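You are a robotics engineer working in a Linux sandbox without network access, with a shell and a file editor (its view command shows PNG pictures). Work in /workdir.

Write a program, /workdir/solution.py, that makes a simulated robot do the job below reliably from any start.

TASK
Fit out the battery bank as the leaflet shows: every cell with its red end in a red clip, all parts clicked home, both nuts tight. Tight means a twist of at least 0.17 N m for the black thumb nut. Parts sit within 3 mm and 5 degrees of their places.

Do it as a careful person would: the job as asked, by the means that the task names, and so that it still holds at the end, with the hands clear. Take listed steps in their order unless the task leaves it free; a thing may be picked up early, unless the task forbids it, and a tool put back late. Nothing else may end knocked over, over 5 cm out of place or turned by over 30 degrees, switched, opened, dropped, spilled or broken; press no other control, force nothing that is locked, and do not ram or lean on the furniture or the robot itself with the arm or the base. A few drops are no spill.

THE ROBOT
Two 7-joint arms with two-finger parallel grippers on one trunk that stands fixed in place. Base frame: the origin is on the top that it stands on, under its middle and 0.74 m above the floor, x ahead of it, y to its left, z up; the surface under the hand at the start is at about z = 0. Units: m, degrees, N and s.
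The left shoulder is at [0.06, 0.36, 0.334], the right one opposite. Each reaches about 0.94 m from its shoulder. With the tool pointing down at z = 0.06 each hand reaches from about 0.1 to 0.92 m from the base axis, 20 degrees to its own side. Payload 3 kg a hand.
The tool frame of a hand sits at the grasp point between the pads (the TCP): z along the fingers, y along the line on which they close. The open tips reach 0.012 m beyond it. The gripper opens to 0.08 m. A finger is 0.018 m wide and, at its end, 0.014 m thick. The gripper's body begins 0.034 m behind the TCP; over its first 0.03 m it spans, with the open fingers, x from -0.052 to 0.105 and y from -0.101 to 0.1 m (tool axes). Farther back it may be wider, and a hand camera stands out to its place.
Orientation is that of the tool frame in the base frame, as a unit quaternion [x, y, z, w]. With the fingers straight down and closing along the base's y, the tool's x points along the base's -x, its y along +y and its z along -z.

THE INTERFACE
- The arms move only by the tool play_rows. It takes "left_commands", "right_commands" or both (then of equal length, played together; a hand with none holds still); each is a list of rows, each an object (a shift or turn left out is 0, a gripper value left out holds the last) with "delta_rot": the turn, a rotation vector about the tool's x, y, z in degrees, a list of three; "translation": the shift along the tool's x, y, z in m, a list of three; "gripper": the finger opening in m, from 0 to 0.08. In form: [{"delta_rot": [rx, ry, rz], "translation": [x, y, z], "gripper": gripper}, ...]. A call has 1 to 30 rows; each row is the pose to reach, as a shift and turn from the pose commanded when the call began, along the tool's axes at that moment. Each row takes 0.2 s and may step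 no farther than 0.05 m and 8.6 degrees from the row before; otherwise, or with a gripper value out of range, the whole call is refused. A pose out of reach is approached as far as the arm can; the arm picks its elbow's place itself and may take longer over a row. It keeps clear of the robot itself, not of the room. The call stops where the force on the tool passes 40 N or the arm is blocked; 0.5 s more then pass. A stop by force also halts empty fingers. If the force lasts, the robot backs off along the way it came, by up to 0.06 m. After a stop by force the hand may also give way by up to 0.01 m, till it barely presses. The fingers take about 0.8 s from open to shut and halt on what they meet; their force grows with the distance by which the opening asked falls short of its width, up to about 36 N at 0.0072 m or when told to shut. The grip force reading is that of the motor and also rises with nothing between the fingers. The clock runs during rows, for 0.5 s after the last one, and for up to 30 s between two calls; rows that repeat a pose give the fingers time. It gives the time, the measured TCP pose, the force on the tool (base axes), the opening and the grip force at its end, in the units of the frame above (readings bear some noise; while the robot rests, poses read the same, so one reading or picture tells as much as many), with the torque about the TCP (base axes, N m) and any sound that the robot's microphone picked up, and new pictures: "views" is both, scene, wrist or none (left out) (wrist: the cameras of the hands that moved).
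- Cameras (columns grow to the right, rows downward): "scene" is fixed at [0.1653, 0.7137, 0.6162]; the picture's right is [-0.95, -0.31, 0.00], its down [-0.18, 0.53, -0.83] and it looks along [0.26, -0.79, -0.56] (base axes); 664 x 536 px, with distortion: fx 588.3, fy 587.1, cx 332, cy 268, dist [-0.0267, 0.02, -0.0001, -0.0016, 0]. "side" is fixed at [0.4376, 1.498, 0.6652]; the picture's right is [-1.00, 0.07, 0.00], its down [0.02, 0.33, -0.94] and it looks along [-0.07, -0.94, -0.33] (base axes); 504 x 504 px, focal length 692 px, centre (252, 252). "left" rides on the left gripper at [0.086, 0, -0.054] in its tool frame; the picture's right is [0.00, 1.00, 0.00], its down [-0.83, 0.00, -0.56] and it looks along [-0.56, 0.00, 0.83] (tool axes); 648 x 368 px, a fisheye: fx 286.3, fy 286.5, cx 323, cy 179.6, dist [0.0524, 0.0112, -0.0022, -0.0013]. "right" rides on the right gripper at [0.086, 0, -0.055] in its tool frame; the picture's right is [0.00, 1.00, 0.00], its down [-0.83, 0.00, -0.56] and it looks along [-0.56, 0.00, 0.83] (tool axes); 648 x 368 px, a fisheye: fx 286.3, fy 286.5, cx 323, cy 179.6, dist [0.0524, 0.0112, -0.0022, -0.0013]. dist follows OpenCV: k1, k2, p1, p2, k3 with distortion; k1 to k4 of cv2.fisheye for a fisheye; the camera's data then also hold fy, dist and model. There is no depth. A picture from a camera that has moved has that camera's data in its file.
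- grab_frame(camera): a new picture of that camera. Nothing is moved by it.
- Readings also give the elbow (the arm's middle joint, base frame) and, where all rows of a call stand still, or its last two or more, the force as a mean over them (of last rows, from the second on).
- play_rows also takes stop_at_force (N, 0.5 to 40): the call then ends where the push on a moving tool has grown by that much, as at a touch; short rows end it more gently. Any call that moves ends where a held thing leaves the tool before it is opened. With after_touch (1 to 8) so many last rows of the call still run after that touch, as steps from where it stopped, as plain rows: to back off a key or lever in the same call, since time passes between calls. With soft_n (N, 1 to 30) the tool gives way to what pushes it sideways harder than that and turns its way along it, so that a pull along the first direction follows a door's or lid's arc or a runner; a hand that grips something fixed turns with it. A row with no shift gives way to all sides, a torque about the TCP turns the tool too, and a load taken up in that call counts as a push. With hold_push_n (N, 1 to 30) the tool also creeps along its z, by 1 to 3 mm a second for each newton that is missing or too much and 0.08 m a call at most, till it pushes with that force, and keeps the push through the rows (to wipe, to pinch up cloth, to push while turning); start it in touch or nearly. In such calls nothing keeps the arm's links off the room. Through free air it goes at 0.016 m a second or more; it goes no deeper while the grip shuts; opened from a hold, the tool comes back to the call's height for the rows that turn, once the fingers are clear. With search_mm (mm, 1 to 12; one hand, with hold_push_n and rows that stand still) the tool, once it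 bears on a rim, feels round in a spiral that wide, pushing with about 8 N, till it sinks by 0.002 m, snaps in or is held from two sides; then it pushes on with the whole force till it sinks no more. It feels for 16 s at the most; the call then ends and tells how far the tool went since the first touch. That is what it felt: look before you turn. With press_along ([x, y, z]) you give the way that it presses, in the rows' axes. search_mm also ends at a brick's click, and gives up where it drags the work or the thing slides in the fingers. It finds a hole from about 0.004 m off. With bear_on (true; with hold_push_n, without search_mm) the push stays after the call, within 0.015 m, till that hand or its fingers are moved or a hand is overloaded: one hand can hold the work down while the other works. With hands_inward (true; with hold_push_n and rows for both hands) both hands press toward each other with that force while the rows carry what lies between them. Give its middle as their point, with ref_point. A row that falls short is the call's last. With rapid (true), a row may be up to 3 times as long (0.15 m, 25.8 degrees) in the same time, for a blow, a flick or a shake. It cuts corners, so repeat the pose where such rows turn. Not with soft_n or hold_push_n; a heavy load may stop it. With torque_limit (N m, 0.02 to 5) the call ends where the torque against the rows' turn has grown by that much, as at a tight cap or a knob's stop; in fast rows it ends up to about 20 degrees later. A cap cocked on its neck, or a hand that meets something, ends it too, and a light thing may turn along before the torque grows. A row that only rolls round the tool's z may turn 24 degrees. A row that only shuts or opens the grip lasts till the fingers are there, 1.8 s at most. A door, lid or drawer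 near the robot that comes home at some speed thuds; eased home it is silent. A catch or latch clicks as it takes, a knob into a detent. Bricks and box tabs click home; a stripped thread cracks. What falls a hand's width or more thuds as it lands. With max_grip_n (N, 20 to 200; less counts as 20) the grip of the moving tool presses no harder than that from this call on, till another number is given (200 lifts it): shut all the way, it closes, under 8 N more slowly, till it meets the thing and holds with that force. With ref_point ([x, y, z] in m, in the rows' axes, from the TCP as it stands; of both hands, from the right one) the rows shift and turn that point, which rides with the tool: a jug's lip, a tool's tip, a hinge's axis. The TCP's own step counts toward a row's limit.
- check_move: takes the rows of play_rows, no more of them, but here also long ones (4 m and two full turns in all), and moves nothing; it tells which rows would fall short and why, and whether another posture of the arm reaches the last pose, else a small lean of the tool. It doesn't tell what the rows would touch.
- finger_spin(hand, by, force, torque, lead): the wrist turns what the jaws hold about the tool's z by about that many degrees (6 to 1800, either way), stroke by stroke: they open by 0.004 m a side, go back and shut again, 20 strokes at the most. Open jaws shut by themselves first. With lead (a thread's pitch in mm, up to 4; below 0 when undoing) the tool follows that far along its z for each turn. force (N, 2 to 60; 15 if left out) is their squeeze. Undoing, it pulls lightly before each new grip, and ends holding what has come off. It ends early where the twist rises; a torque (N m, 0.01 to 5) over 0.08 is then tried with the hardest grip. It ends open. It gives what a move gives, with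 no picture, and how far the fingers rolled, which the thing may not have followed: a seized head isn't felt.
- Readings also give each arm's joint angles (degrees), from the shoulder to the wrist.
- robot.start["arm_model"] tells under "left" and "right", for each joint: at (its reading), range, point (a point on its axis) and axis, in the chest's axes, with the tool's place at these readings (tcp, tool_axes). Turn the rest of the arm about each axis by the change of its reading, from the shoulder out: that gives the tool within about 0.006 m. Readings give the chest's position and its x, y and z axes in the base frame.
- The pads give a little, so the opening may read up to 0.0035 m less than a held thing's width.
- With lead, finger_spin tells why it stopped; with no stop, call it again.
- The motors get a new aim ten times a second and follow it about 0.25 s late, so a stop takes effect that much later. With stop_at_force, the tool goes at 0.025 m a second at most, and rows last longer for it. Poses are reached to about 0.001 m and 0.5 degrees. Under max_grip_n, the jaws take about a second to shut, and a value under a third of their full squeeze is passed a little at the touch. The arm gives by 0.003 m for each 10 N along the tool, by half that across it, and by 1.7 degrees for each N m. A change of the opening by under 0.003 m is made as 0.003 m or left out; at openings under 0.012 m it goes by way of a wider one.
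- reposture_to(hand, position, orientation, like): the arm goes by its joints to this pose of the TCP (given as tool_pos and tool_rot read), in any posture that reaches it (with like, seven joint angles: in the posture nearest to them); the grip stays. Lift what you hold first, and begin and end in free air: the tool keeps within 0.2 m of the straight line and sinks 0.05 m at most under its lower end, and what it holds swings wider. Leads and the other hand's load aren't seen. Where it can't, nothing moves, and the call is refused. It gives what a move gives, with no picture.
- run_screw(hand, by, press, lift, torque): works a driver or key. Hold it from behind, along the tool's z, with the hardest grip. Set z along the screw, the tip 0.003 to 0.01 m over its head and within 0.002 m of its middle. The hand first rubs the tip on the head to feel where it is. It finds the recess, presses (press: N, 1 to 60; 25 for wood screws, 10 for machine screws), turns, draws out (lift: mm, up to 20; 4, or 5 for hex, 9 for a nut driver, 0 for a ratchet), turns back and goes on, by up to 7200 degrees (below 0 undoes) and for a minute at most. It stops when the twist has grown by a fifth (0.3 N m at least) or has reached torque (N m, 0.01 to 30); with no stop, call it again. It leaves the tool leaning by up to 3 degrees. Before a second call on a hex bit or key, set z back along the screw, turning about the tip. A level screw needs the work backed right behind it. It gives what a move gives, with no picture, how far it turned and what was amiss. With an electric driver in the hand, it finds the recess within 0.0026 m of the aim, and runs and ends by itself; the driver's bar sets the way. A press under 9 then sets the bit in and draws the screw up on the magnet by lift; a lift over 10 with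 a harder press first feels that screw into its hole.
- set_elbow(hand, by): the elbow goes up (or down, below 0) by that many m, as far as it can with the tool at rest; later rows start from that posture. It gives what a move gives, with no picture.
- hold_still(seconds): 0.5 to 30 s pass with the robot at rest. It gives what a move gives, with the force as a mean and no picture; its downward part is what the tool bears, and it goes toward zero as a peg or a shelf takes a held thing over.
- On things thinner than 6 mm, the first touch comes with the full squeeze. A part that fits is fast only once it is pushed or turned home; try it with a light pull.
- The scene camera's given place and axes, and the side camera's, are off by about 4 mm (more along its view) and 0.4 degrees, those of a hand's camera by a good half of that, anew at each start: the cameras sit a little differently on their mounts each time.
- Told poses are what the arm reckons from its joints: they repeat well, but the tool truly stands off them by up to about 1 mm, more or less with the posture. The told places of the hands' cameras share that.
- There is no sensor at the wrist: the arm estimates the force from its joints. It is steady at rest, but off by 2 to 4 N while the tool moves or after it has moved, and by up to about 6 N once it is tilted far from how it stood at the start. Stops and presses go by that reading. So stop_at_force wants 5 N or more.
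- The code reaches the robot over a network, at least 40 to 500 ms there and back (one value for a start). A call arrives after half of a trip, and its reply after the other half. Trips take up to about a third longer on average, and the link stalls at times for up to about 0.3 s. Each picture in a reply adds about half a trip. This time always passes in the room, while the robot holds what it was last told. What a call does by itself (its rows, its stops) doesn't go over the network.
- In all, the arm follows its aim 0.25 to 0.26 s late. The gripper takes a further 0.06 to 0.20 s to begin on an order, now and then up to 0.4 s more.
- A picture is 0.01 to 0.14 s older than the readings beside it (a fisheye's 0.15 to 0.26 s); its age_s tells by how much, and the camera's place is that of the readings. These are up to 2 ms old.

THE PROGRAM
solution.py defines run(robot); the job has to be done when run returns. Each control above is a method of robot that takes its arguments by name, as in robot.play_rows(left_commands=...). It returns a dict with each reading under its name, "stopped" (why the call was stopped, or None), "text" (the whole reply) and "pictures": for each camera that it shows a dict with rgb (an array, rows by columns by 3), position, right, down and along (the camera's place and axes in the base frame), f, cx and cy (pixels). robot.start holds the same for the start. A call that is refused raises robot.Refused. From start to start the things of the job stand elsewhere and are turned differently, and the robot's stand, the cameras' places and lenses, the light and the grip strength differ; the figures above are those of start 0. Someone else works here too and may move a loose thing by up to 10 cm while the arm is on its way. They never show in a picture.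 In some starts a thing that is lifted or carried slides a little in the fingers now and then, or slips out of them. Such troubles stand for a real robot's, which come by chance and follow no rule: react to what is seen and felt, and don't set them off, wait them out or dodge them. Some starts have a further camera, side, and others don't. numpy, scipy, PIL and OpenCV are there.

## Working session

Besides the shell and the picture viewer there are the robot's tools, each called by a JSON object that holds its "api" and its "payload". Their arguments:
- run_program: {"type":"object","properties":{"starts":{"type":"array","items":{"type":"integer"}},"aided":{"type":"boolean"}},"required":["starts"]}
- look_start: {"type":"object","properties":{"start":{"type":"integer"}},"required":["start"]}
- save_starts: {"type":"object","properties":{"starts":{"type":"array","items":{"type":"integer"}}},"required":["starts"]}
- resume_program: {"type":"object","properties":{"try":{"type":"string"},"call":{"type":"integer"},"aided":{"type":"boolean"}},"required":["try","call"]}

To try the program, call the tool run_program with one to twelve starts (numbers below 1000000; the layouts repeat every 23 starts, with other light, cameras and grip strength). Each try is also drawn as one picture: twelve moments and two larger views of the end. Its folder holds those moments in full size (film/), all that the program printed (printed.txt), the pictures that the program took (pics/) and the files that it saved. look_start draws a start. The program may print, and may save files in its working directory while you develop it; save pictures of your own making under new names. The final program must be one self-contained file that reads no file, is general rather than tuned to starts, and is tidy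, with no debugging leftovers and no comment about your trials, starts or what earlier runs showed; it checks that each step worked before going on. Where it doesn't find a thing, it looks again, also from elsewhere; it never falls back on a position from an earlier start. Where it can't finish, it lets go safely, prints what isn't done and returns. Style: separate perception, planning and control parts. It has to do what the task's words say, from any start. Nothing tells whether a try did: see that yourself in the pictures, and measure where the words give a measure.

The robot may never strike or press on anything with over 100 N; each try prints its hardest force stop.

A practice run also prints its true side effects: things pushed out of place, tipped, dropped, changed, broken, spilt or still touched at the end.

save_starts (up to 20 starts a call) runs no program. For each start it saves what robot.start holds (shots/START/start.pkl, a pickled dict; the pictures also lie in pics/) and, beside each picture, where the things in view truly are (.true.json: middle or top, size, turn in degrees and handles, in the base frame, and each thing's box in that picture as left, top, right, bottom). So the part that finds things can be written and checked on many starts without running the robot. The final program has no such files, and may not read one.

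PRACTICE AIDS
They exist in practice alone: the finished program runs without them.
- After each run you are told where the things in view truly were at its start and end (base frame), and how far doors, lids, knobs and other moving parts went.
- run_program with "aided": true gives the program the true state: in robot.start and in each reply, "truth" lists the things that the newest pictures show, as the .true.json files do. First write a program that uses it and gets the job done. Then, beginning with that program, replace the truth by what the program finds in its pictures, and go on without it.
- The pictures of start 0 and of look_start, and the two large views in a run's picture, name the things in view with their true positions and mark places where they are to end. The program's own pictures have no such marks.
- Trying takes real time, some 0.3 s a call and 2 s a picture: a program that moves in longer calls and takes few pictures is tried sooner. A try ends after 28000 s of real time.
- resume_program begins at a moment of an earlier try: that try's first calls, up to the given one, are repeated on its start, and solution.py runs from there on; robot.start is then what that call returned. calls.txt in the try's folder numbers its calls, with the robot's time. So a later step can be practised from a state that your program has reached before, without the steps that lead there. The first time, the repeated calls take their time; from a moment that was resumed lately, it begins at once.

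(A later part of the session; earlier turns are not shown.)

```bash
cd /workdir; cat src/58_fitting.py src/60_job.py
```

```text
# ======================================================================================
# Control: putting parts in their places
# ======================================================================================

# How far above its place a part first meets its clips, its studs or its socket (m).
LEAD_IN = {CELL: 0.012, COVER: 0.018, NUT: 0.015}
PIN_LENGTH = 0.010
FIRM_PUSH = 24
# The nuts' thread, the twist that they are given (N m) and the turn that runs one down (degrees).
PITCH, TIGHT, RUN_DOWN = 0.001, 0.25, 2150


class Fitter(Handler):
    """Sees one step of the leaflet through."""

    def __init__(self, crew, finder, kind, place):
        super().__init__(crew, kind, place)
        self.finder = finder
        # Whether the part was left at its place, whether it was felt to go home, and how far it was screwed down.
        self.entered, self.home, self.turned = False, False, 0

    def holder(self):
        return next((arm for arm in self.crew.arms.values() if arm.part), None)

    def fetch(self):
        """Finds the part and picks it up, after carrying or drawing it into the open if need be."""
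        for _ in range(12):
            thing = self.finder.find(self.kind)
            planner = self.planner(thing)
            picks = planner.picks(thing.pose)
            holds, _ = planner.plan(picks)
            if holds:
                return self.pick(thing, holds[0])
            if not any(map(planner.reached_seats, HANDS)):
                break
            thing.awkward = True
            if any(other.kind is self.kind and other.credence > 0.5 and not other.awkward for other in self.bench.loose):
                continue
            hold = next(filter(planner.reaches, picks), None)
            drag = not hold and drag_of(planner, thing, self.crew.random)
            if hold:
                self.pick(thing, hold)
                self.set_down(self.holder())
            elif drag:
                self.drag(thing, *drag)
                thing.awkward = False
            else:
                break
        self.barred.clear()
        raise Trouble(f"no way was found to bring the {self.kind.name} to its place")

    def deliver(self):
        """Brings the part from the hand that holds it to its place."""
        first = self.holder().hold
        for _ in range(7):
            holds, meeting = self.planner().plan([self.holder().hold], self.holder().hold is not first)
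            if not holds:
                break
            if meeting:
                self.pass_on(*meeting)
            elif self.seat(holds[-1]):
                return
        self.set_down(self.holder())
        raise Trouble(f"the {self.kind.name} could not be brought to its place as it was held")

    def seat(self, hold):
        """Puts the part in its place, unless it turns out to have slid so far that the hold no longer fits."""
        arm = self.come_to(hold, hold.path[0])
        place = hold.tool @ inv(hold.grasp)
        for attempt in range(3):
            view = self.check_hold(arm)
            tool = place @ arm.hold.grasp
            distance, angle = gap(tool, hold.tool)
            if distance > 0.003 or angle > 5:
                return False
            if self.kind in SOCKETS:
                hiding = [b for thing in self.bench.seated + [Thing(self.kind, arm.part_pose)] for b in thing.boxes()]
                tool = moved(tool, socket_shift(view, SOCKETS[self.kind][1], self.place, hiding))
            self.entered = True
            self.home = self.enter(arm, tool, feel=attempt > 0)
            if self.home:
                self.let_go(arm, hold)
                return True
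            arm.line((moved(arm.pose, EZ * 0.008), NEAR / 2), (moved(tool, hold.way), NEAR))
            self.feel_hold(arm)
            self.entered = False
        raise Trouble(f"the {self.kind.name} did not find its way in")

    def press(self, arm, depth, push):
        """Goes down by this much and some more, till the push is felt."""
        arm.line((moved(arm.pose, -EZ * (depth + 0.004 + push / STIFFNESS)), CREEP), stop_at_force=push)
        self.feel_hold(arm)

    def enter(self, arm, tool, feel):
        """Lowers the part into its clips, over its studs or into its socket; tells whether it went home."""
        lead = LEAD_IN.get(self.kind, PIN_LENGTH)
        clicks = self.kind not in (COVER, NUT)

        def height():
            return (arm.pose - tool)[2, 3]

        arm.sounds = ""
        if arm.line((moved(tool, EZ * 0.034), NEAR), (moved(tool, EZ * (lead + 0.003)), NEAR), stop_at_force=TOUCH + 1):
            return False
        if feel and self.kind is not CELL:
            self.press(arm, height(), TOUCH - 1)
            arm.feel_for_hole(0.003, 12)
            if not arm.stopped:
                return False
        if not clicks:
            self.press(arm, height(), TOUCH + 1)
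            return height() < (0.002 if self.kind is COVER else lead - 0.004)
        self.press(arm, height(), FIRM_PUSH)
        if not arm.sounds and height() < lead - 0.004:
            self.press(arm, height(), FIRM_PUSH + 8)
        return "snap" in arm.sounds and height() < 0.003

    @contextlib.contextmanager
    def holding_in_place(self, hold, height):
        """Grasps the part where it was left, about this high over its place, and lets go of it afterwards."""
        if not hold:
            self.barred.clear()
            raise Trouble(f"no hand gets at the {self.kind.name} in its place")
        self.come_to(hold, hold.path[0])
        arm = self.close_on(hold, moved(self.place, EZ * height))
        try:
            with self.trying(hold):
                yield arm
        finally:
            self.let_go(arm, hold)

    def push_home(self):
        """Gives a part that was left in its clips or its socket another firm push."""
        planner = self.planner()
        seats = [seat for hand in HANDS for seat in planner.reached_seats(hand)]
        with self.holding_in_place(min(seats, key=lambda seat: seat.cost, default=None), 0.002) as arm:
            arm.sounds = ""
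            self.press(arm, 0.012, TOUCH if self.kind is COVER else FIRM_PUSH + 8)
            self.home |= "snap" in arm.sounds

    def screw_down(self):
        """Turns the nut, stroke by stroke, till the wrist feels the twist that makes it tight."""
        planner = self.planner()
        hold = turning_hold(planner)
        with self.holding_in_place(hold, 0) as arm:
            arm.grip(hold.opening)
            for _ in range(80):
                start, length = stroke_from(planner.spaces[arm.hand], arm.joints, hand_boxes(hold.opening))
                tool = aimed(hold.tool[:3, 3], -EZ, arm.pose[:3, 1]) @ turn(EZ, start)
                if length < SHORT_STROKE or arm.line((tool, NEAR), pace=8):
                    raise Trouble(f"the {arm.hand} arm has no room to turn the nut")
                self.turned += arm.spin(length, TIGHT, PITCH)
                if "torque asked for" in arm.stopped:
                    return
                if "force" in arm.stopped or "room" in arm.stopped:
                    raise Trouble(f"the {arm.hand} hand was stopped in turning the nut")
                if "nothing" in arm.stopped:
                    raise Missing("the nut is not on its stud")
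                if self.turned > 2.5 * RUN_DOWN:
                    break
        raise Impasse("the nut turns without getting tight")

    def is_seen(self, height=0.0):
        """Checks by eye that the part is in its place, or this high over it."""
        pose = moved(self.place, EZ * height)
        spot = apply(pose, self.kind.middle)
        views = [self.crew.look(min(self.crew.arms.values(), key=lambda arm: np.linalg.norm(arm.pose[:3, 3] - spot)))]
        while not shows_in_place(views[-1], self.kind, pose):
            more = self.finder.look_at(spot, 0.13, 55, views) if len(views) < 3 else []
            if not more:
                thing = self.bench.identify(self.kind.colour, spot, views, True)
                return bool(thing) and thing.kind is self.kind and is_in_place(self.kind, thing.pose, pose)
            views += more
        return True

    def finish(self):
        """Sees to it that a part which was left at its place is tight or clicked home."""
        if self.kind is NUT:
            self.screw_down()
            if not (self.is_seen() or self.turned > 0.8 * RUN_DOWN):
                raise Trouble("the nut binds before it is down")
        elif not (self.home and self.is_seen()):
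            self.push_home()
            if not (self.home or self.is_seen()):
                raise Missing(f"the {self.kind.name} is not seen in its place")
        self.bench.add_seated(Thing(self.kind, self.place))

    def recover(self, trouble):
        """After trouble: lifts the hands off the work, and looks for what has fallen out of them or is missing."""
        for arm in self.crew.arms.values():
            if arm.pose[2, 3] < 0.075:
                arm.line((moved(arm.pose, EZ * 0.03), NEAR / 2), stop_at_force=15)
        arm, lost_at = self.holder(), None
        if arm:
            arm.grip(0.0)
            if arm.width < EMPTY:
                arm.part = arm.hold = None
                lost_at = None if self.entered else arm.pose[:3, 3]
            else:
                self.entered = False
        elif self.entered and isinstance(trouble, Missing):
            if not self.is_seen(PITCH * max(RUN_DOWN - self.turned, 0) / 360 * (self.kind is NUT)):
                self.entered, self.home, self.turned, lost_at = False, False, 0, self.place[:3, 3]
        if lost_at is not None:
            self.bench.forget(lost_at, np.inf)
            self.finder.look_round(lost_at * [1, 1, 0])

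    def see_through(self):
        """Tries till the part is in its place; a part that is held amiss, or gave trouble twice, is picked up anew."""
        mishaps, trouble = 0, None
        for _ in range(12):
            try:
                if trouble:
                    self.recover(trouble)
                arm = self.holder()
                if arm and (mishaps > 1 or not arm.grips(arm.hold.width)):
                    self.set_down(arm)
                if not (self.entered or self.holder()):
                    mishaps = 0
                    self.fetch()
                if not self.entered:
                    self.deliver()
                return self.finish()
            except (Trouble, ArithmeticError, LookupError, ValueError) as error:
                print(f"Trying again: {error}.")
                mishaps, trouble = mishaps + 1, error
        if self.holder():
            with contextlib.suppress(Trouble):
                self.set_down(self.holder())
        raise Impasse(f"the {self.kind.name} could not be put in its place")


# ======================================================================================
# The job
# ======================================================================================

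def run(robot):
    crew = Crew(robot)
    finder = Finder(crew)
    done = 0
    try:
        finder.take_bearings()
        for kind, place in STEPS:
            Fitter(crew, finder, kind, crew.bench.board @ frame(np.array(place) * MM)).see_through()
            done += 1
        print("All parts are in their places and both nuts are tight.")
    except (Trouble, Impasse) as reason:
        print(f"Stopped: {reason}. Not done: " + ", ".join(kind.name for kind, _ in STEPS[done:]) + ".")
    for arm in crew.arms.values():
        with contextlib.suppress(Trouble):
            crew.park(arm)
```

```bash
cd /workdir; cat src/46_grasps.py src/48_plans.py src/48_tips.py src/48_turns.py
```

```text
# ======================================================================================
# Planning: grasps
# ======================================================================================

class Grasps:
    """Ways to pinch a part: tool frames in the part's frame, with the width and the weakness of each."""

    # How far the fingertips reach over the faces, and how far beside their middle (mm).
    BITES = (4, 5.5, 7.5, 10, 13, 17)
    ASIDES = (0, -3, 3, -6, 6, -13, 13, -22, 22)

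    def __init__(self, frames, widths, costs):
        self.frames, self.widths, self.costs = np.reshape(frames, (-1, 4, 4)), np.array(widths), np.array(costs)

    def __getitem__(self, chosen):
        return Grasps(self.frames[chosen], self.widths[chosen], self.costs[chosen])

    def turned(self, twins):
        """These grasps on the part turned in each of the ways that leave it the same."""
        return Grasps(twins[:, None] @ self.frames, np.tile(self.widths, len(twins)), np.tile(self.costs, len(twins)))

    @staticmethod
    @functools.cache
    def of(kind):
        rows = []
        for pinch in (*kind.pinches, *kind.makeshift):
            axis, middle, size = pinch
            half, closing = np.array(size) / 2, np.eye(3)[axis]
            makeshift = any(pinch is other for other in kind.makeshift)
            for angle, side, aside in itertools.product(range(0, 360, 15), (1, -1), Grasps.ASIDES):
                ahead = turn(closing, angle)[:3, :3] @ np.roll(closing, 1)
                across = np.cross(closing, ahead)
                if abs(aside) > max(np.abs(across) @ half - 7, 0):
                    continue
                ends = (np.array([-half, half]) - aside * across) / np.where(np.abs(ahead) < 1e-9, 1e-9, ahead)
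                enter, leave = ends.min(0).max(), ends.max(0).min()
                for bite in Grasps.BITES:
                    if enter < leave and bite <= leave - enter + 7:
                        point = middle + aside * across + (enter + bite - FINGER_REACH / MM) * ahead
                        ideal = min(13, leave - enter + 3)
                        cost = abs(aside) / 12 + 0.12 * abs(bite - ideal) + 0.45 * max(min(7, ideal) - bite, 0) + 2 * makeshift
                        rows.append((aimed(point * MM, ahead, side * closing), size[axis] * MM, cost))
        grasps = Grasps(*zip(*rows))
        hands = placed(hand_boxes(grasps.widths + 0.001), grasps.frames)
        grasps = grasps[least_gaps(hands, np.array(kind.shape.boxes(np.eye(4))), 0.001) > 0]
        return grasps.turned(kind.twins[:max(len(kind.twins) // 2, 1)])


def swept(boxes, length):
    """The room that a hand's boxes take while it backs away along its z."""
    boxes = boxes.copy()
    boxes[..., 3, 2] -= length / 2
    boxes[..., 4, 2] += length / 2
    return boxes


def loaded(kind, grasp, width):
    """The boxes of a hand and of the part that it holds, in the tool frame."""
    return np.r_[hand_boxes(width), kind.shape.boxes(inv(grasp))]


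def lean_of(tools):
    """The degrees by which tools lean from pointing straight down."""
    return np.degrees(np.arccos(np.clip(-tools[..., 2, 2], -1, 1)))


def bearing_of(T):
    """A key that is the same for frames that are turned alike."""
    return tuple(np.round(T[:3, 1:3].ravel() * 12 + 0.1).astype(int))
# ======================================================================================
# Planning: from where a part is to its place
# ======================================================================================

HANDS = ("left", "right")
OTHER = {"left": "right", "right": "left"}


class Hold:
    """One hand's grasp on a part at one spot, and the straight way that the hand comes and goes by."""

    def __init__(self, hand, grasp, width, cost=0.0, tool=None, opening=None, ways=(), seats=False):
        self.hand, self.grasp, self.width, self.cost = hand, grasp, width, cost
        self.tool, self.opening, self.ways, self.seats = tool, opening, ways, seats
        self.way = self.path = self.room = self.tried = None

    @property
    def hover(self):
        return moved(self.tool, self.way)

    def family(self):
        """Holds of one family are so alike that the arm reaches all of them or none."""
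        return self.tool is not None and (self.hand, self.seats, bearing_of(self.tool))


class Planner:
    """Chooses grasps and postures that bring one part to its place, by way of the other hand if need be."""

    HOVER = 0.05
    SEAT_HOVER = 0.04
    PASS_OPENING = 0.011
    # The clearance wanted between two hands that pass a part, and the least that will do.
    PASS_ROOMS = (0.0035, 0.002)

    def __init__(self, models, boxes, joints, kind, place, barred=()):
        self.models, self.joints, self.kind, self.place = models, joints, kind, place
        self.boxes = np.array(list(boxes) + POLE + [b for model in models.values() for b in foot_boxes(model)])
        self.alone = {hand: Space(models[hand], boxes) for hand in HANDS}
        self.spaces = {hand: self.alone[hand].beside(models[OTHER[hand]], READY, hand_boxes(FULL_OPENING))
                       for hand in HANDS}
        self.grasps = Grasps.of(kind)
        self.barred, self.misses = barred, collections.Counter()
        self.reached_seats, self.takers = functools.cache(self.reached_seats), functools.cache(self.takers)

    def openings(self, tools, widths, spares, least, wanted):
        """For each tool frame: the best opening beyond the part's width (0 if none has the least room), and its cost."""
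        openings, costs = np.zeros(len(tools)), np.full(len(tools), np.inf)
        for spare in spares:
            narrow = 60 * (spares[0] - np.minimum(spare, FULL_OPENING - widths))
            todo = np.flatnonzero((costs > narrow) & (widths + spares[-1] <= FULL_OPENING))
            wide = np.minimum(widths[todo] + spare, FULL_OPENING)
            room = least_gaps(placed(hand_boxes(wide), tools[todo]), self.boxes, 0.004)
            cost = np.where(room > least, narrow[todo] + 400 * np.maximum(wanted - room, 0), np.inf)
            better = cost < costs[todo]
            openings[todo[better]], costs[todo[better]] = wide[better], cost[better]
        return openings, costs

    def picks(self, pose):
        """The holds on a part that lies at this pose, best first."""
        tools = pose @ self.grasps.frames
        keep = (lean_of(tools) < 66) & (np.abs(tools[:, 2, 1]) < 0.6)
        keep[keep] = floor_gaps(placed(hand_boxes(self.grasps.widths[keep]), tools[keep])) > 0.0008
        grasps, tools = self.grasps[keep], tools[keep]
        openings, tight = self.openings(tools, grasps.widths, (0.016, 0.010, 0.0065, 0.004, 0.003), 0.0002, 0.003)
        costs = grasps.costs + (lean_of(tools) / 35) ** 2 + 4 * np.abs(tools[:, 2, 1]) + tight
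        return [Hold(hand, grasps.frames[k], grasps.widths[k], costs[k], tools[k], openings[k],
                     [unit(EZ * up - tools[k, :3, 2]) * self.HOVER for up in ((100, 0.5) if abs(tools[k, 2, 1]) < 0.1 else (0,))])
                for k in np.argsort(costs) if openings[k] for hand in HANDS]

    def seatings(self, grasps, twins):
        """The ways to put the part in its place with these grasps: grasp number, tool, opening and cost."""
        tools = (self.place @ twins)[:, None] @ grasps.frames
        slant = np.abs(tools[..., 2, 1])
        off_middle = np.linalg.norm((tools[..., :3, 3] + 0.006 * tools[..., :3, 2] - self.place[:3, 3])[..., :2], axis=-1)
        allowed = (lean_of(tools) < 50) & (off_middle < 0.016) & (slant < (0.55 if self.kind is CELL else 0.2))
        index = np.nonzero(allowed)[1]
        grasps, tools = grasps[index], tools[allowed]
        openings, tight = self.openings(tools, grasps.widths, (0.010, 0.006, 0.0025), 0.0002, 0)
        costs = grasps.costs + (lean_of(tools) / 18) ** 2 + 100 * off_middle[allowed] + 3 * slant[allowed] + tight / 2
        return [(index[k], tools[k], openings[k], costs[k]) for k in np.argsort(costs) if openings[k]]

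    def seat(self, hand, grasp, width, tool, opening, cost):
        return Hold(hand, grasp, width, cost, tool, opening, (EZ * self.SEAT_HOVER,), seats=True)

    def seat_holds(self):
        return [self.seat(hand, self.grasps.frames[k], self.grasps.widths[k], *rest)
                for k, *rest in self.seatings(self.grasps, self.kind.twins[:1]) for hand in HANDS]

    def posture_costs(self, hand, postures, room):
        """What speaks against each posture: a long way, joints near their ends, a straight elbow, little room."""
        return (0.25 * effort(self.joints[hand], postures) + 0.15 * effort(READY, postures)
                + 0.12 * np.maximum(16 - self.models[hand].spare(postures), 0)
                + 0.04 * np.maximum(70 - postures[:, 3], 0) + 40 * np.maximum(0.03 - room, 0))

    def path_along(self, space, joints, tools, load):
        """The postures by which an arm follows a row of tool frames from a posture, if it has room to."""
        path = space.model.follow(joints, tools)
        if path is None or space.model.spare(path).min() < 1.2 or path[:, 3].min() < 36 or space.link_room(path, load).min() < 0:
            return None
        return path

    def find_path(self, space, hold):
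        """Gives a hold the way and the postures by which the arm comes to it; returns their cost, or None."""
        load = hand_boxes(hold.opening)
        postures = space.model.postures(hold.tool, 1.5, 2.5)
        postures = postures[postures[:, 3] > 40]
        if not len(postures):
            return None
        rows = [(way, np.array([moved(hold.tool, way * share) for share in np.linspace(0, 1, 5)])) for way in hold.ways]
        rows = [(way, tools) for way, tools in rows if space.hand_room(tools, load, 0.002).min() >= 0]
        if not rows:
            return None
        postures = postures[np.argsort(self.posture_costs(hold.hand, postures, 1))]
        postures = postures[np.unique(np.geomspace(1, len(postures), 40).round().astype(int)) - 1]
        room = space.link_room(postures, load)
        costs = self.posture_costs(hold.hand, postures, room)
        usable = [k for k in np.argsort(costs) if room[k] > 0.002]
        for (way, tools), k in itertools.product(rows, usable[:9:3] + usable[9::6]):
            path = self.path_along(space, postures[k], tools, load)
            if path is not None:
                hold.way, hold.path = way, path[::-1]
                return costs[k]
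        return None

    def reaches(self, hold):
        """Whether the arm can come to a hold on the bench; the hold then has its path."""
        if hold.tool is not None and not hold.tried and hold.family not in self.barred and self.misses[hold.family] < 4:
            hold.cost += 0.4 * (self.find_path(self.spaces[hold.hand], hold) or 0)
            hold.tried = True
            self.misses[hold.family] += hold.path is None
        return hold.tool is None or hold.path is not None

    def passable(self, giver, frames, widths):
        """For each of the grasps: the clearance of the two hands while it takes the part from the giver."""
        frames = inv(giver.grasp) @ frames
        coming = placed(swept(hand_boxes(np.minimum(widths + self.PASS_OPENING, FULL_OPENING)), self.HOVER), frames)
        room = least_gaps(coming, hand_boxes(giver.width), 0.006)
        fit = room > 0
        leaving = swept(hand_boxes(min(giver.width + self.PASS_OPENING, FULL_OPENING)), self.HOVER)
        room[fit] = np.minimum(room[fit], least_gaps(placed(hand_boxes(widths[fit]), frames[fit]), leaving, 0.006))
        for k in np.flatnonzero(fit) if self.barred else ():
            room[k] *= bearing_of(frames[k]) not in self.barred
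        return room

    def in_air(self, hold, pose):
        """A hand's grasp on a part that is held out at this pose, as a hold that is come to from behind."""
        tool = pose @ hold.grasp
        return Hold(hold.hand, hold.grasp, hold.width, 0, tool, min(hold.width + self.PASS_OPENING, FULL_OPENING),
                    (-tool[:3, 2] * self.HOVER,))

    def find_path_beside(self, taking, joints):
        """Finds the taker's path while the giver stands in this posture."""
        return self.find_path(self.alone[taking.hand].beside(self.models[OTHER[taking.hand]], joints, np.zeros((0, 5, 3))), taking)

    def meeting(self, giver, taker):
        """Where two hands pass the part: the giver's and the taker's hold there, with their paths."""
        first, second = (giver, taker) if giver.hand == "left" else (taker, giver)
        a, b = first.grasp[:3, 2], second.grasp[:3, 2]
        if a @ b > 0.9:
            return None
        own = inv(aimed(self.kind.middle, a + b + 1e-3 * first.grasp[:3, 0], b - a))
        found = []
        for height, ahead, side, roll, yaw, lean in MEETING_SPOTS:
            pose = shift(ahead, side + 0.4 * self.place[1, 3], height) @ turn(EZ, yaw) @ turn(EX, lean) @ turn(EY, 180 + roll) @ own
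            holds = giving, taking = self.in_air(giver, pose), self.in_air(taker, pose)
            if any(h.family in self.barred or self.alone[h.hand].hand_room(h.tool[None], loaded(self.kind, h.grasp, h.opening))[0] < 0.025
                   for h in holds):
                continue
            giving.cost = self.find_path(self.spaces[giver.hand], giving)
            taking.cost = giving.cost and self.find_path_beside(taking, giving.path[-1])
            if taking.cost:
                taking.room = self.passable(giver, taker.grasp[None], np.array([taker.width]))[0]
                found.append(holds)
                if len(found) == 3:
                    break
        return min(found, key=lambda holds: holds[0].cost + holds[1].cost, default=None)

    def taking_anew(self, giver, taking, pose):
        """The taker's hold now that the part is seen to be at this pose in the giver's hand; None if it no longer fits."""
        room = self.passable(giver, taking.grasp[None], np.array([taking.width]))[0]
        hold = self.in_air(taking, pose)
        if room > min(self.PASS_ROOMS[0], taking.room) - 0.0008 and self.find_path_beside(hold, self.joints[giver.hand]):
            return hold
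        return None

    def direct(self, starts):
        """The best two holds by which the hand that has the part puts it in its place."""
        grasps = Grasps([s.grasp for s in starts], [s.width for s in starts], [s.cost for s in starts])
        found = {}
        for k, *rest in self.seatings(grasps, self.kind.twins):
            start = starts[k]
            seat = self.seat(start.hand, start.grasp, start.width, *rest)
            if found and (len(found) > 7 or rest[-1] > min(cost for cost, _ in found.values()) - 0.3):
                break
            if (start.family, seat.family) not in found and self.reaches(start) and self.reaches(seat):
                found[start.family, seat.family] = seat.cost + start.cost - grasps.costs[k], [start, seat]
        return min(found.values(), key=lambda c: c[0], default=(0, None))[1]

    def reached_seats(self, hand):
        """The best seat holds that an arm reaches, of as many families as can be."""
        seats = []
        for alike, seat in itertools.product((6, 24), self.seat_holds):
            if (seat.hand == hand and len(seats) < 48 and seat not in seats
                    and sum(other.family == seat.family for other in seats) < alike and self.reaches(seat)):
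                seats.append(seat)
        return seats

    def takers(self, hand, passes, least):
        """The grasps of a hand from which the part gets to its place with no or one more pass, each with all its costs."""
        seats = self.reached_seats(OTHER[hand] if passes else hand)
        if not passes:
            return Grasps([s.grasp for s in seats], [s.width for s in seats], [s.cost for s in seats])
        middles = self.grasps[self.grasps.costs < 1.9]
        middles = middles[np.random.default_rng(0).permutation(len(middles.costs))[:2000]]
        onward = np.full(len(middles.costs), np.inf)
        for seat in seats[::len(seats) // 24 + 1]:
            onward = np.minimum(onward, seat.cost + self.pass_costs(seat, middles, least))
        middles.costs = middles.costs + onward
        return middles[np.argsort(middles.costs)[:min(np.isfinite(onward).sum(), 600 // len(self.kind.twins))]]

    def pass_costs(self, hold, grasps, least):
        room = self.passable(hold, grasps.frames, grasps.widths)
        return np.where(room > least, 300 * (0.006 - room), np.inf)

    def chains(self, starts, passes, least):
        """Pairs of a first hold and the other hand's that takes the part from it, with so many passes to come; best first."""
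        found, tried = [], 0
        for start in starts:
            takers = self.takers(OTHER[start.hand], passes, least)
            if tried > 60 or (len(found) > 5 and start.cost + takers.costs.min(initial=9) > min(found, key=lambda c: c[0])[0]):
                break
            if len(takers.costs) and self.reaches(start):
                tried += 1
                takers = takers.turned(self.kind.twins)
                costs = start.cost + takers.costs + self.pass_costs(start, takers, least)
                best = {bearing_of(takers.frames[k]): k for k in np.argsort(costs)[:np.isfinite(costs).sum()][200::-1]}
                found += [(costs[k], start, Hold(OTHER[start.hand], takers.frames[k], takers.widths[k]))
                          for k in sorted(best.values(), key=costs.__getitem__)[:6 if len(starts) == 1 else 2]]
        return [holds for _, *holds in sorted(found, key=lambda c: c[0])]

    def has_plan(self, pose):
        """Whether the part could be brought to its place if it lay at this pose."""
        self.misses.clear()
        return self.plan(self.picks(pose))[0] is not None

    def plan(self, starts, passed=False):
        """One of these holds and the next on the way to the part's place, with the meeting of the hands if that is a pass.

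        Two roomy passes are better than a tight one, unless the part has been passed already.
        """
        holds = self.direct(starts) if starts else None
        ways = [(passes, least) for least in self.PASS_ROOMS for passes in (0, 1)]
        return (holds, None) if holds else self.passing(starts, sorted(ways, key=lambda way: passed * way[0]))

    def passing(self, starts, ways):
        """The first pass from hand to hand, by the first way that works: a number of later passes and a least clearance."""
        for passes, least in ways:
            for holds in self.chains(starts, passes, least)[:8]:
                meeting = self.meeting(*holds)
                if meeting and (not passes or self.passing(holds[1:], [(0, least)])[0]):
                    return holds, meeting
        return None, None


# Spots for passing a part, nearest first: height, x and y (m), then roll, yaw and lean (degrees).
MEETING_SPOTS = sorted(itertools.product((0.19, 0.24, 0.3), (0.38, 0.45), (0.0, -0.1, 0.1), (0, -35, 35, 70, -70), (0, -25, 25), (0, -20, 20)),
                       key=lambda s: 12 * s[0] + 4 * abs(s[1] - 0.38) + 6 * abs(s[2]) + (abs(s[3]) + 2 * abs(s[4]) + 2 * abs(s[5])) / 80)[:150]


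# ======================================================================================
# Planning: drawing a part into the open with a fingertip, and setting a part down
# ======================================================================================

def top_of(thing, aside=np.zeros(3)):
    """The point of a part's upper side that lies over its middle, or this far beside it."""
    over = thing.spot + aside + EZ * 0.1
    return over - EZ * min(ray_depths(over, -EZ[None], np.array(thing.boxes(["body"])), np.zeros((0, 4))).min(), 0.2)


def touch_points(thing):
    """Where a fingertip may press on a part: over its middle, or on a level top not too near the rim."""
    ring = np.array([turn(EZ, angle)[:3, 0] for angle in range(0, 360, 30)])
    middle = top_of(thing)
    return np.array([middle] + [middle + aside for aside in np.r_[ring * 0.004, ring * 0.007, ring * 0.01]
                                if all(abs(top_of(thing, aside + 0.0035 * side)[2] - middle[2]) < 0.001 for side in ring)])


def fingertip_frames(points, count, random):
    """Random tool frames that have the lowest part of a fingertip at one of the points; with their openings and costs."""
    spread = np.where(np.arange(count) < count / 8, 0.2, 1)
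    pitch, roll = (np.round(random.uniform(-most, most, count) * spread / 4) * 4 for most in (64, 36))
    tools = np.tile(np.eye(4), (count, 1, 1))
    tools[:, :3, :3] = Rotation.from_euler("ZYX", np.c_[random.uniform(0, 360, count), 180 + pitch, roll], degrees=True).as_matrix()
    openings = FULL_OPENING * (roll != 0) * (random.random(count) < 0.6)
    corners = np.c_[np.sign(tools[:, 2, :2].round(6)) * np.c_[np.full(count, 0.009), 0.014 + openings / 2], np.full(count, -FINGER_REACH)]
    chosen = points[random.integers(len(points), size=count) * (spread == 1)]
    tools[:, :3, 3] = chosen + np.einsum("nij,nj->ni", tools[:, :3, :3], corners)
    return tools, openings, lean_of(tools) / 15 + 1.5 * (openings > 0) + 150 * np.linalg.norm(chosen - points[0], axis=1)


def touches_on(planner, thing, random, count=24):
    """Holds that set a fingertip on top of a part, best first."""
    points, found = touch_points(thing), []
    spaces = [planner.spaces[hand].tight() for hand in HANDS]
    for _ in range(12):
        tools, openings, costs = fingertip_frames(points, 5000, random)
        room = np.array([space.hand_room(tools, hand_boxes(openings), 0.02) for space in spaces])
        costs = np.where(room > 0.001, costs + 400 * np.maximum(0.005 - room, 0) + 40 * (0.02 - room), np.inf)
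        for side, k in zip(*np.unravel_index(np.argsort(costs, axis=None)[:np.isfinite(costs).sum()], costs.shape)):
            hold = Hold(HANDS[side], None, 0.0, costs[side, k], tools[k], openings[k],
                        [unit(EZ * up - tools[k, :3, 2]) * planner.HOVER for up in (0, 1, 100)])
            cost = hold.family not in planner.barred and planner.find_path(spaces[side], hold)
            if cost and planner.spaces[hold.hand].room(hold.path[0], hand_boxes(hold.opening))[0] > 0.008:
                hold.cost += 0.4 * cost
                found.append(hold)
                if len(found) == count:
                    return sorted(found, key=lambda hold: hold.cost)
    return sorted(found, key=lambda hold: hold.cost)


def can_stroke(planner, hold, stroke):
    """Whether the arm has room to make a level stroke from a hold and to lift off."""
    shifts = np.r_[np.linspace(0 * stroke, stroke, int(np.linalg.norm(stroke) / 0.012) + 2), [stroke + hold.way]]
    tools = np.array([moved(hold.tool, offset) for offset in shifts])
    space, load = planner.spaces[hold.hand].tight(), hand_boxes(hold.opening)
    return space.hand_room(tools, load, 0.002).min() > 0.001 and planner.path_along(space, hold.path[-1], tools, load) is not None


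def crampedness(planner, boxes, frames, needed=()):
    """For a part's boxes carried by each frame: its gap to other things, and how badly a hand, or all needed, get at it."""
    movers = placed(boxes, frames)
    spots = movers[:, 0, 3]
    gaps = least_gaps(movers, planner.boxes, 0.05)
    tall = point_gaps(spots * [1, 1, 0] + EZ * 0.07, planner.alone["right"].tall).min(1)
    away = {hand: np.linalg.norm((spots - model.shoulder)[:, :2], axis=1) for hand, model in planner.models.items()}
    near = np.min(list(away.values()), 0)
    far = np.max([near] + [away[hand] for hand in needed], 0)
    return gaps, (3 * np.maximum(1 - gaps / 0.026, 0) + 0.5 * (1 - gaps / 0.05) + 4 * np.maximum(1 - tall / 0.135, 0)
                  + 12 * np.maximum(1 - near / 0.31, 0) + 12 * np.maximum(far / 0.68 - 1, 0))


def drag_of(planner, thing, random):
    """A hold and a stroke that draw a part over the bench toward where it can be grasped; None if there are no such."""
    lengths = np.r_[0, 3, 7, 12:220:8] * MM
    bearings = np.radians(np.arange(0, 360, 5))
    strokes = np.c_[np.cos(bearings), np.sin(bearings), 0 * bearings][:, None] * lengths[:, None]
    frames = np.array([frame(stroke) for stroke in strokes.reshape(-1, 3)])
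    gaps, cramped = (v.reshape(strokes.shape[:2]) for v in crampedness(planner, np.array(thing.boxes(["body"])), frames))
    free = np.logical_and.accumulate(gaps > min(gaps[0, 0], 0.003) - 0.0015, 1) & (lengths > 0.01)
    if thing.kind is CELL:
        free &= np.abs(unit(strokes) @ thing.pose[:3, 1]) > 0.93
    touches = touches_on(planner, thing, random) if free.any() else []
    tried, found = [], []
    for k in np.argsort((cramped + lengths / 0.15)[free]):
        stroke = strokes[free][k]
        if len(tried) == 60 or len(found) == 10:
            break
        if all(np.linalg.norm(stroke - other) > 0.25 * np.linalg.norm(stroke) for other in tried):
            tried.append(stroke)
            hold = next((hold for hold in touches if can_stroke(planner, hold, stroke)), None)
            if hold and planner.has_plan(moved(thing.pose, stroke)):
                return hold, stroke
            found += [(hold, stroke, cramped[free][k])] if hold else []
    return next(((hold, stroke) for hold, stroke, then in found if then < cramped[0, 0] - 0.3), None)


def rest_for(planner, held, board, random):
    """A hold at which a hand sets what it has on an open part of the bench, from where it gets to its place if can be."""
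    shape, ahead = planner.kind.shape, held.grasp[:3, 2]
    under = max(shape.rests, key=lambda direction: direction @ ahead)
    lying = turn(EY, 180) @ inv(aimed((0, 0, 0), under if under @ ahead > 0.8 else ahead, held.grasp[:3, 1]))
    lying[2, 3] = max(-shape.lowest(lying), 0.0015 - floor_gaps(placed(hand_boxes(held.width), (lying @ held.grasp)[None]))[0])
    spots = np.c_[random.uniform(*np.transpose(WORK_AREA) * MM, (2000, 2)), np.zeros(2000)]
    poses = np.array([board @ frame(spot) @ turn(EZ, 15 * random.integers(24)) @ lying for spot in spots])
    seaters = [hand for hand in HANDS if planner.reached_seats(hand)]
    gaps, cramped = crampedness(planner, np.array(shape.boxes(np.eye(4))), poses, [held.hand] + seaters * (len(seaters) == 1))
    found = []
    for k in np.argsort(cramped + 9 * (gaps < 0.004))[:150]:
        hold = Hold(held.hand, held.grasp, held.width, 0, poses[k] @ held.grasp, min(held.width + 0.012, FULL_OPENING), (EZ * 0.06,))
        if (len(found) < 8 and gaps[k] > 0.004 and hold.family not in planner.barred
                and planner.find_path(planner.spaces[held.hand], hold)):
            if planner.has_plan(poses[k]):
                return hold
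            found.append(hold)
    return found[0] if found else None


# ======================================================================================
# Planning: turning a nut
# ======================================================================================

NUT_WIDTH = 0.0236
# The shortest and the longest stroke of the hand (degrees).
SHORT_STROKE, LONG_STROKE = 40, 140


def stroke_from(space, joints, load):
    """The stroke that a hand can make about its z while its joints keep off their ends: its start and length (degrees)."""
    tool, ends = space.model.tool(joints), []
    for step in (-10, 10):
        end, path = 0, joints[None]
        while abs(end) < 2 * LONG_STROKE:
            path = space.model.follow(path[0], [tool @ turn(EZ, end + step)])
            if path is None or space.model.spare(path)[0] < 3.2 or path[0, 3] < 40 or space.room(path, load)[0] < 0.002:
                break
            end += step
        ends.append(end)
    length = min(ends[1] - ends[0], LONG_STROKE)
    return max((sum(ends) - length) / 2, -170), length


def turning_hold(planner):
    """The hold for turning a nut at any height on its stud, with an arm that is not folded up and has long strokes."""
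    found = []
    for hand, yaw in itertools.product(HANDS, range(0, 360, 15)):
        grasp = shift(z=0.0175) @ turn(EZ, yaw) @ turn(EY, 180)
        hold = Hold(hand, grasp, NUT_WIDTH, 0, planner.place @ grasp, NUT_WIDTH + 0.008, (EZ * 0.035,))
        if planner.reaches(hold):
            length = stroke_from(planner.spaces[hand], hold.path[-1], hand_boxes(hold.opening))[1]
            if length >= SHORT_STROKE:
                found.append((hold.cost + 3 * LONG_STROKE / length + 2 * (hold.path[-1, 3] > 155), hold))
    return min(found, key=lambda option: option[0], default=[None])[-1]
```

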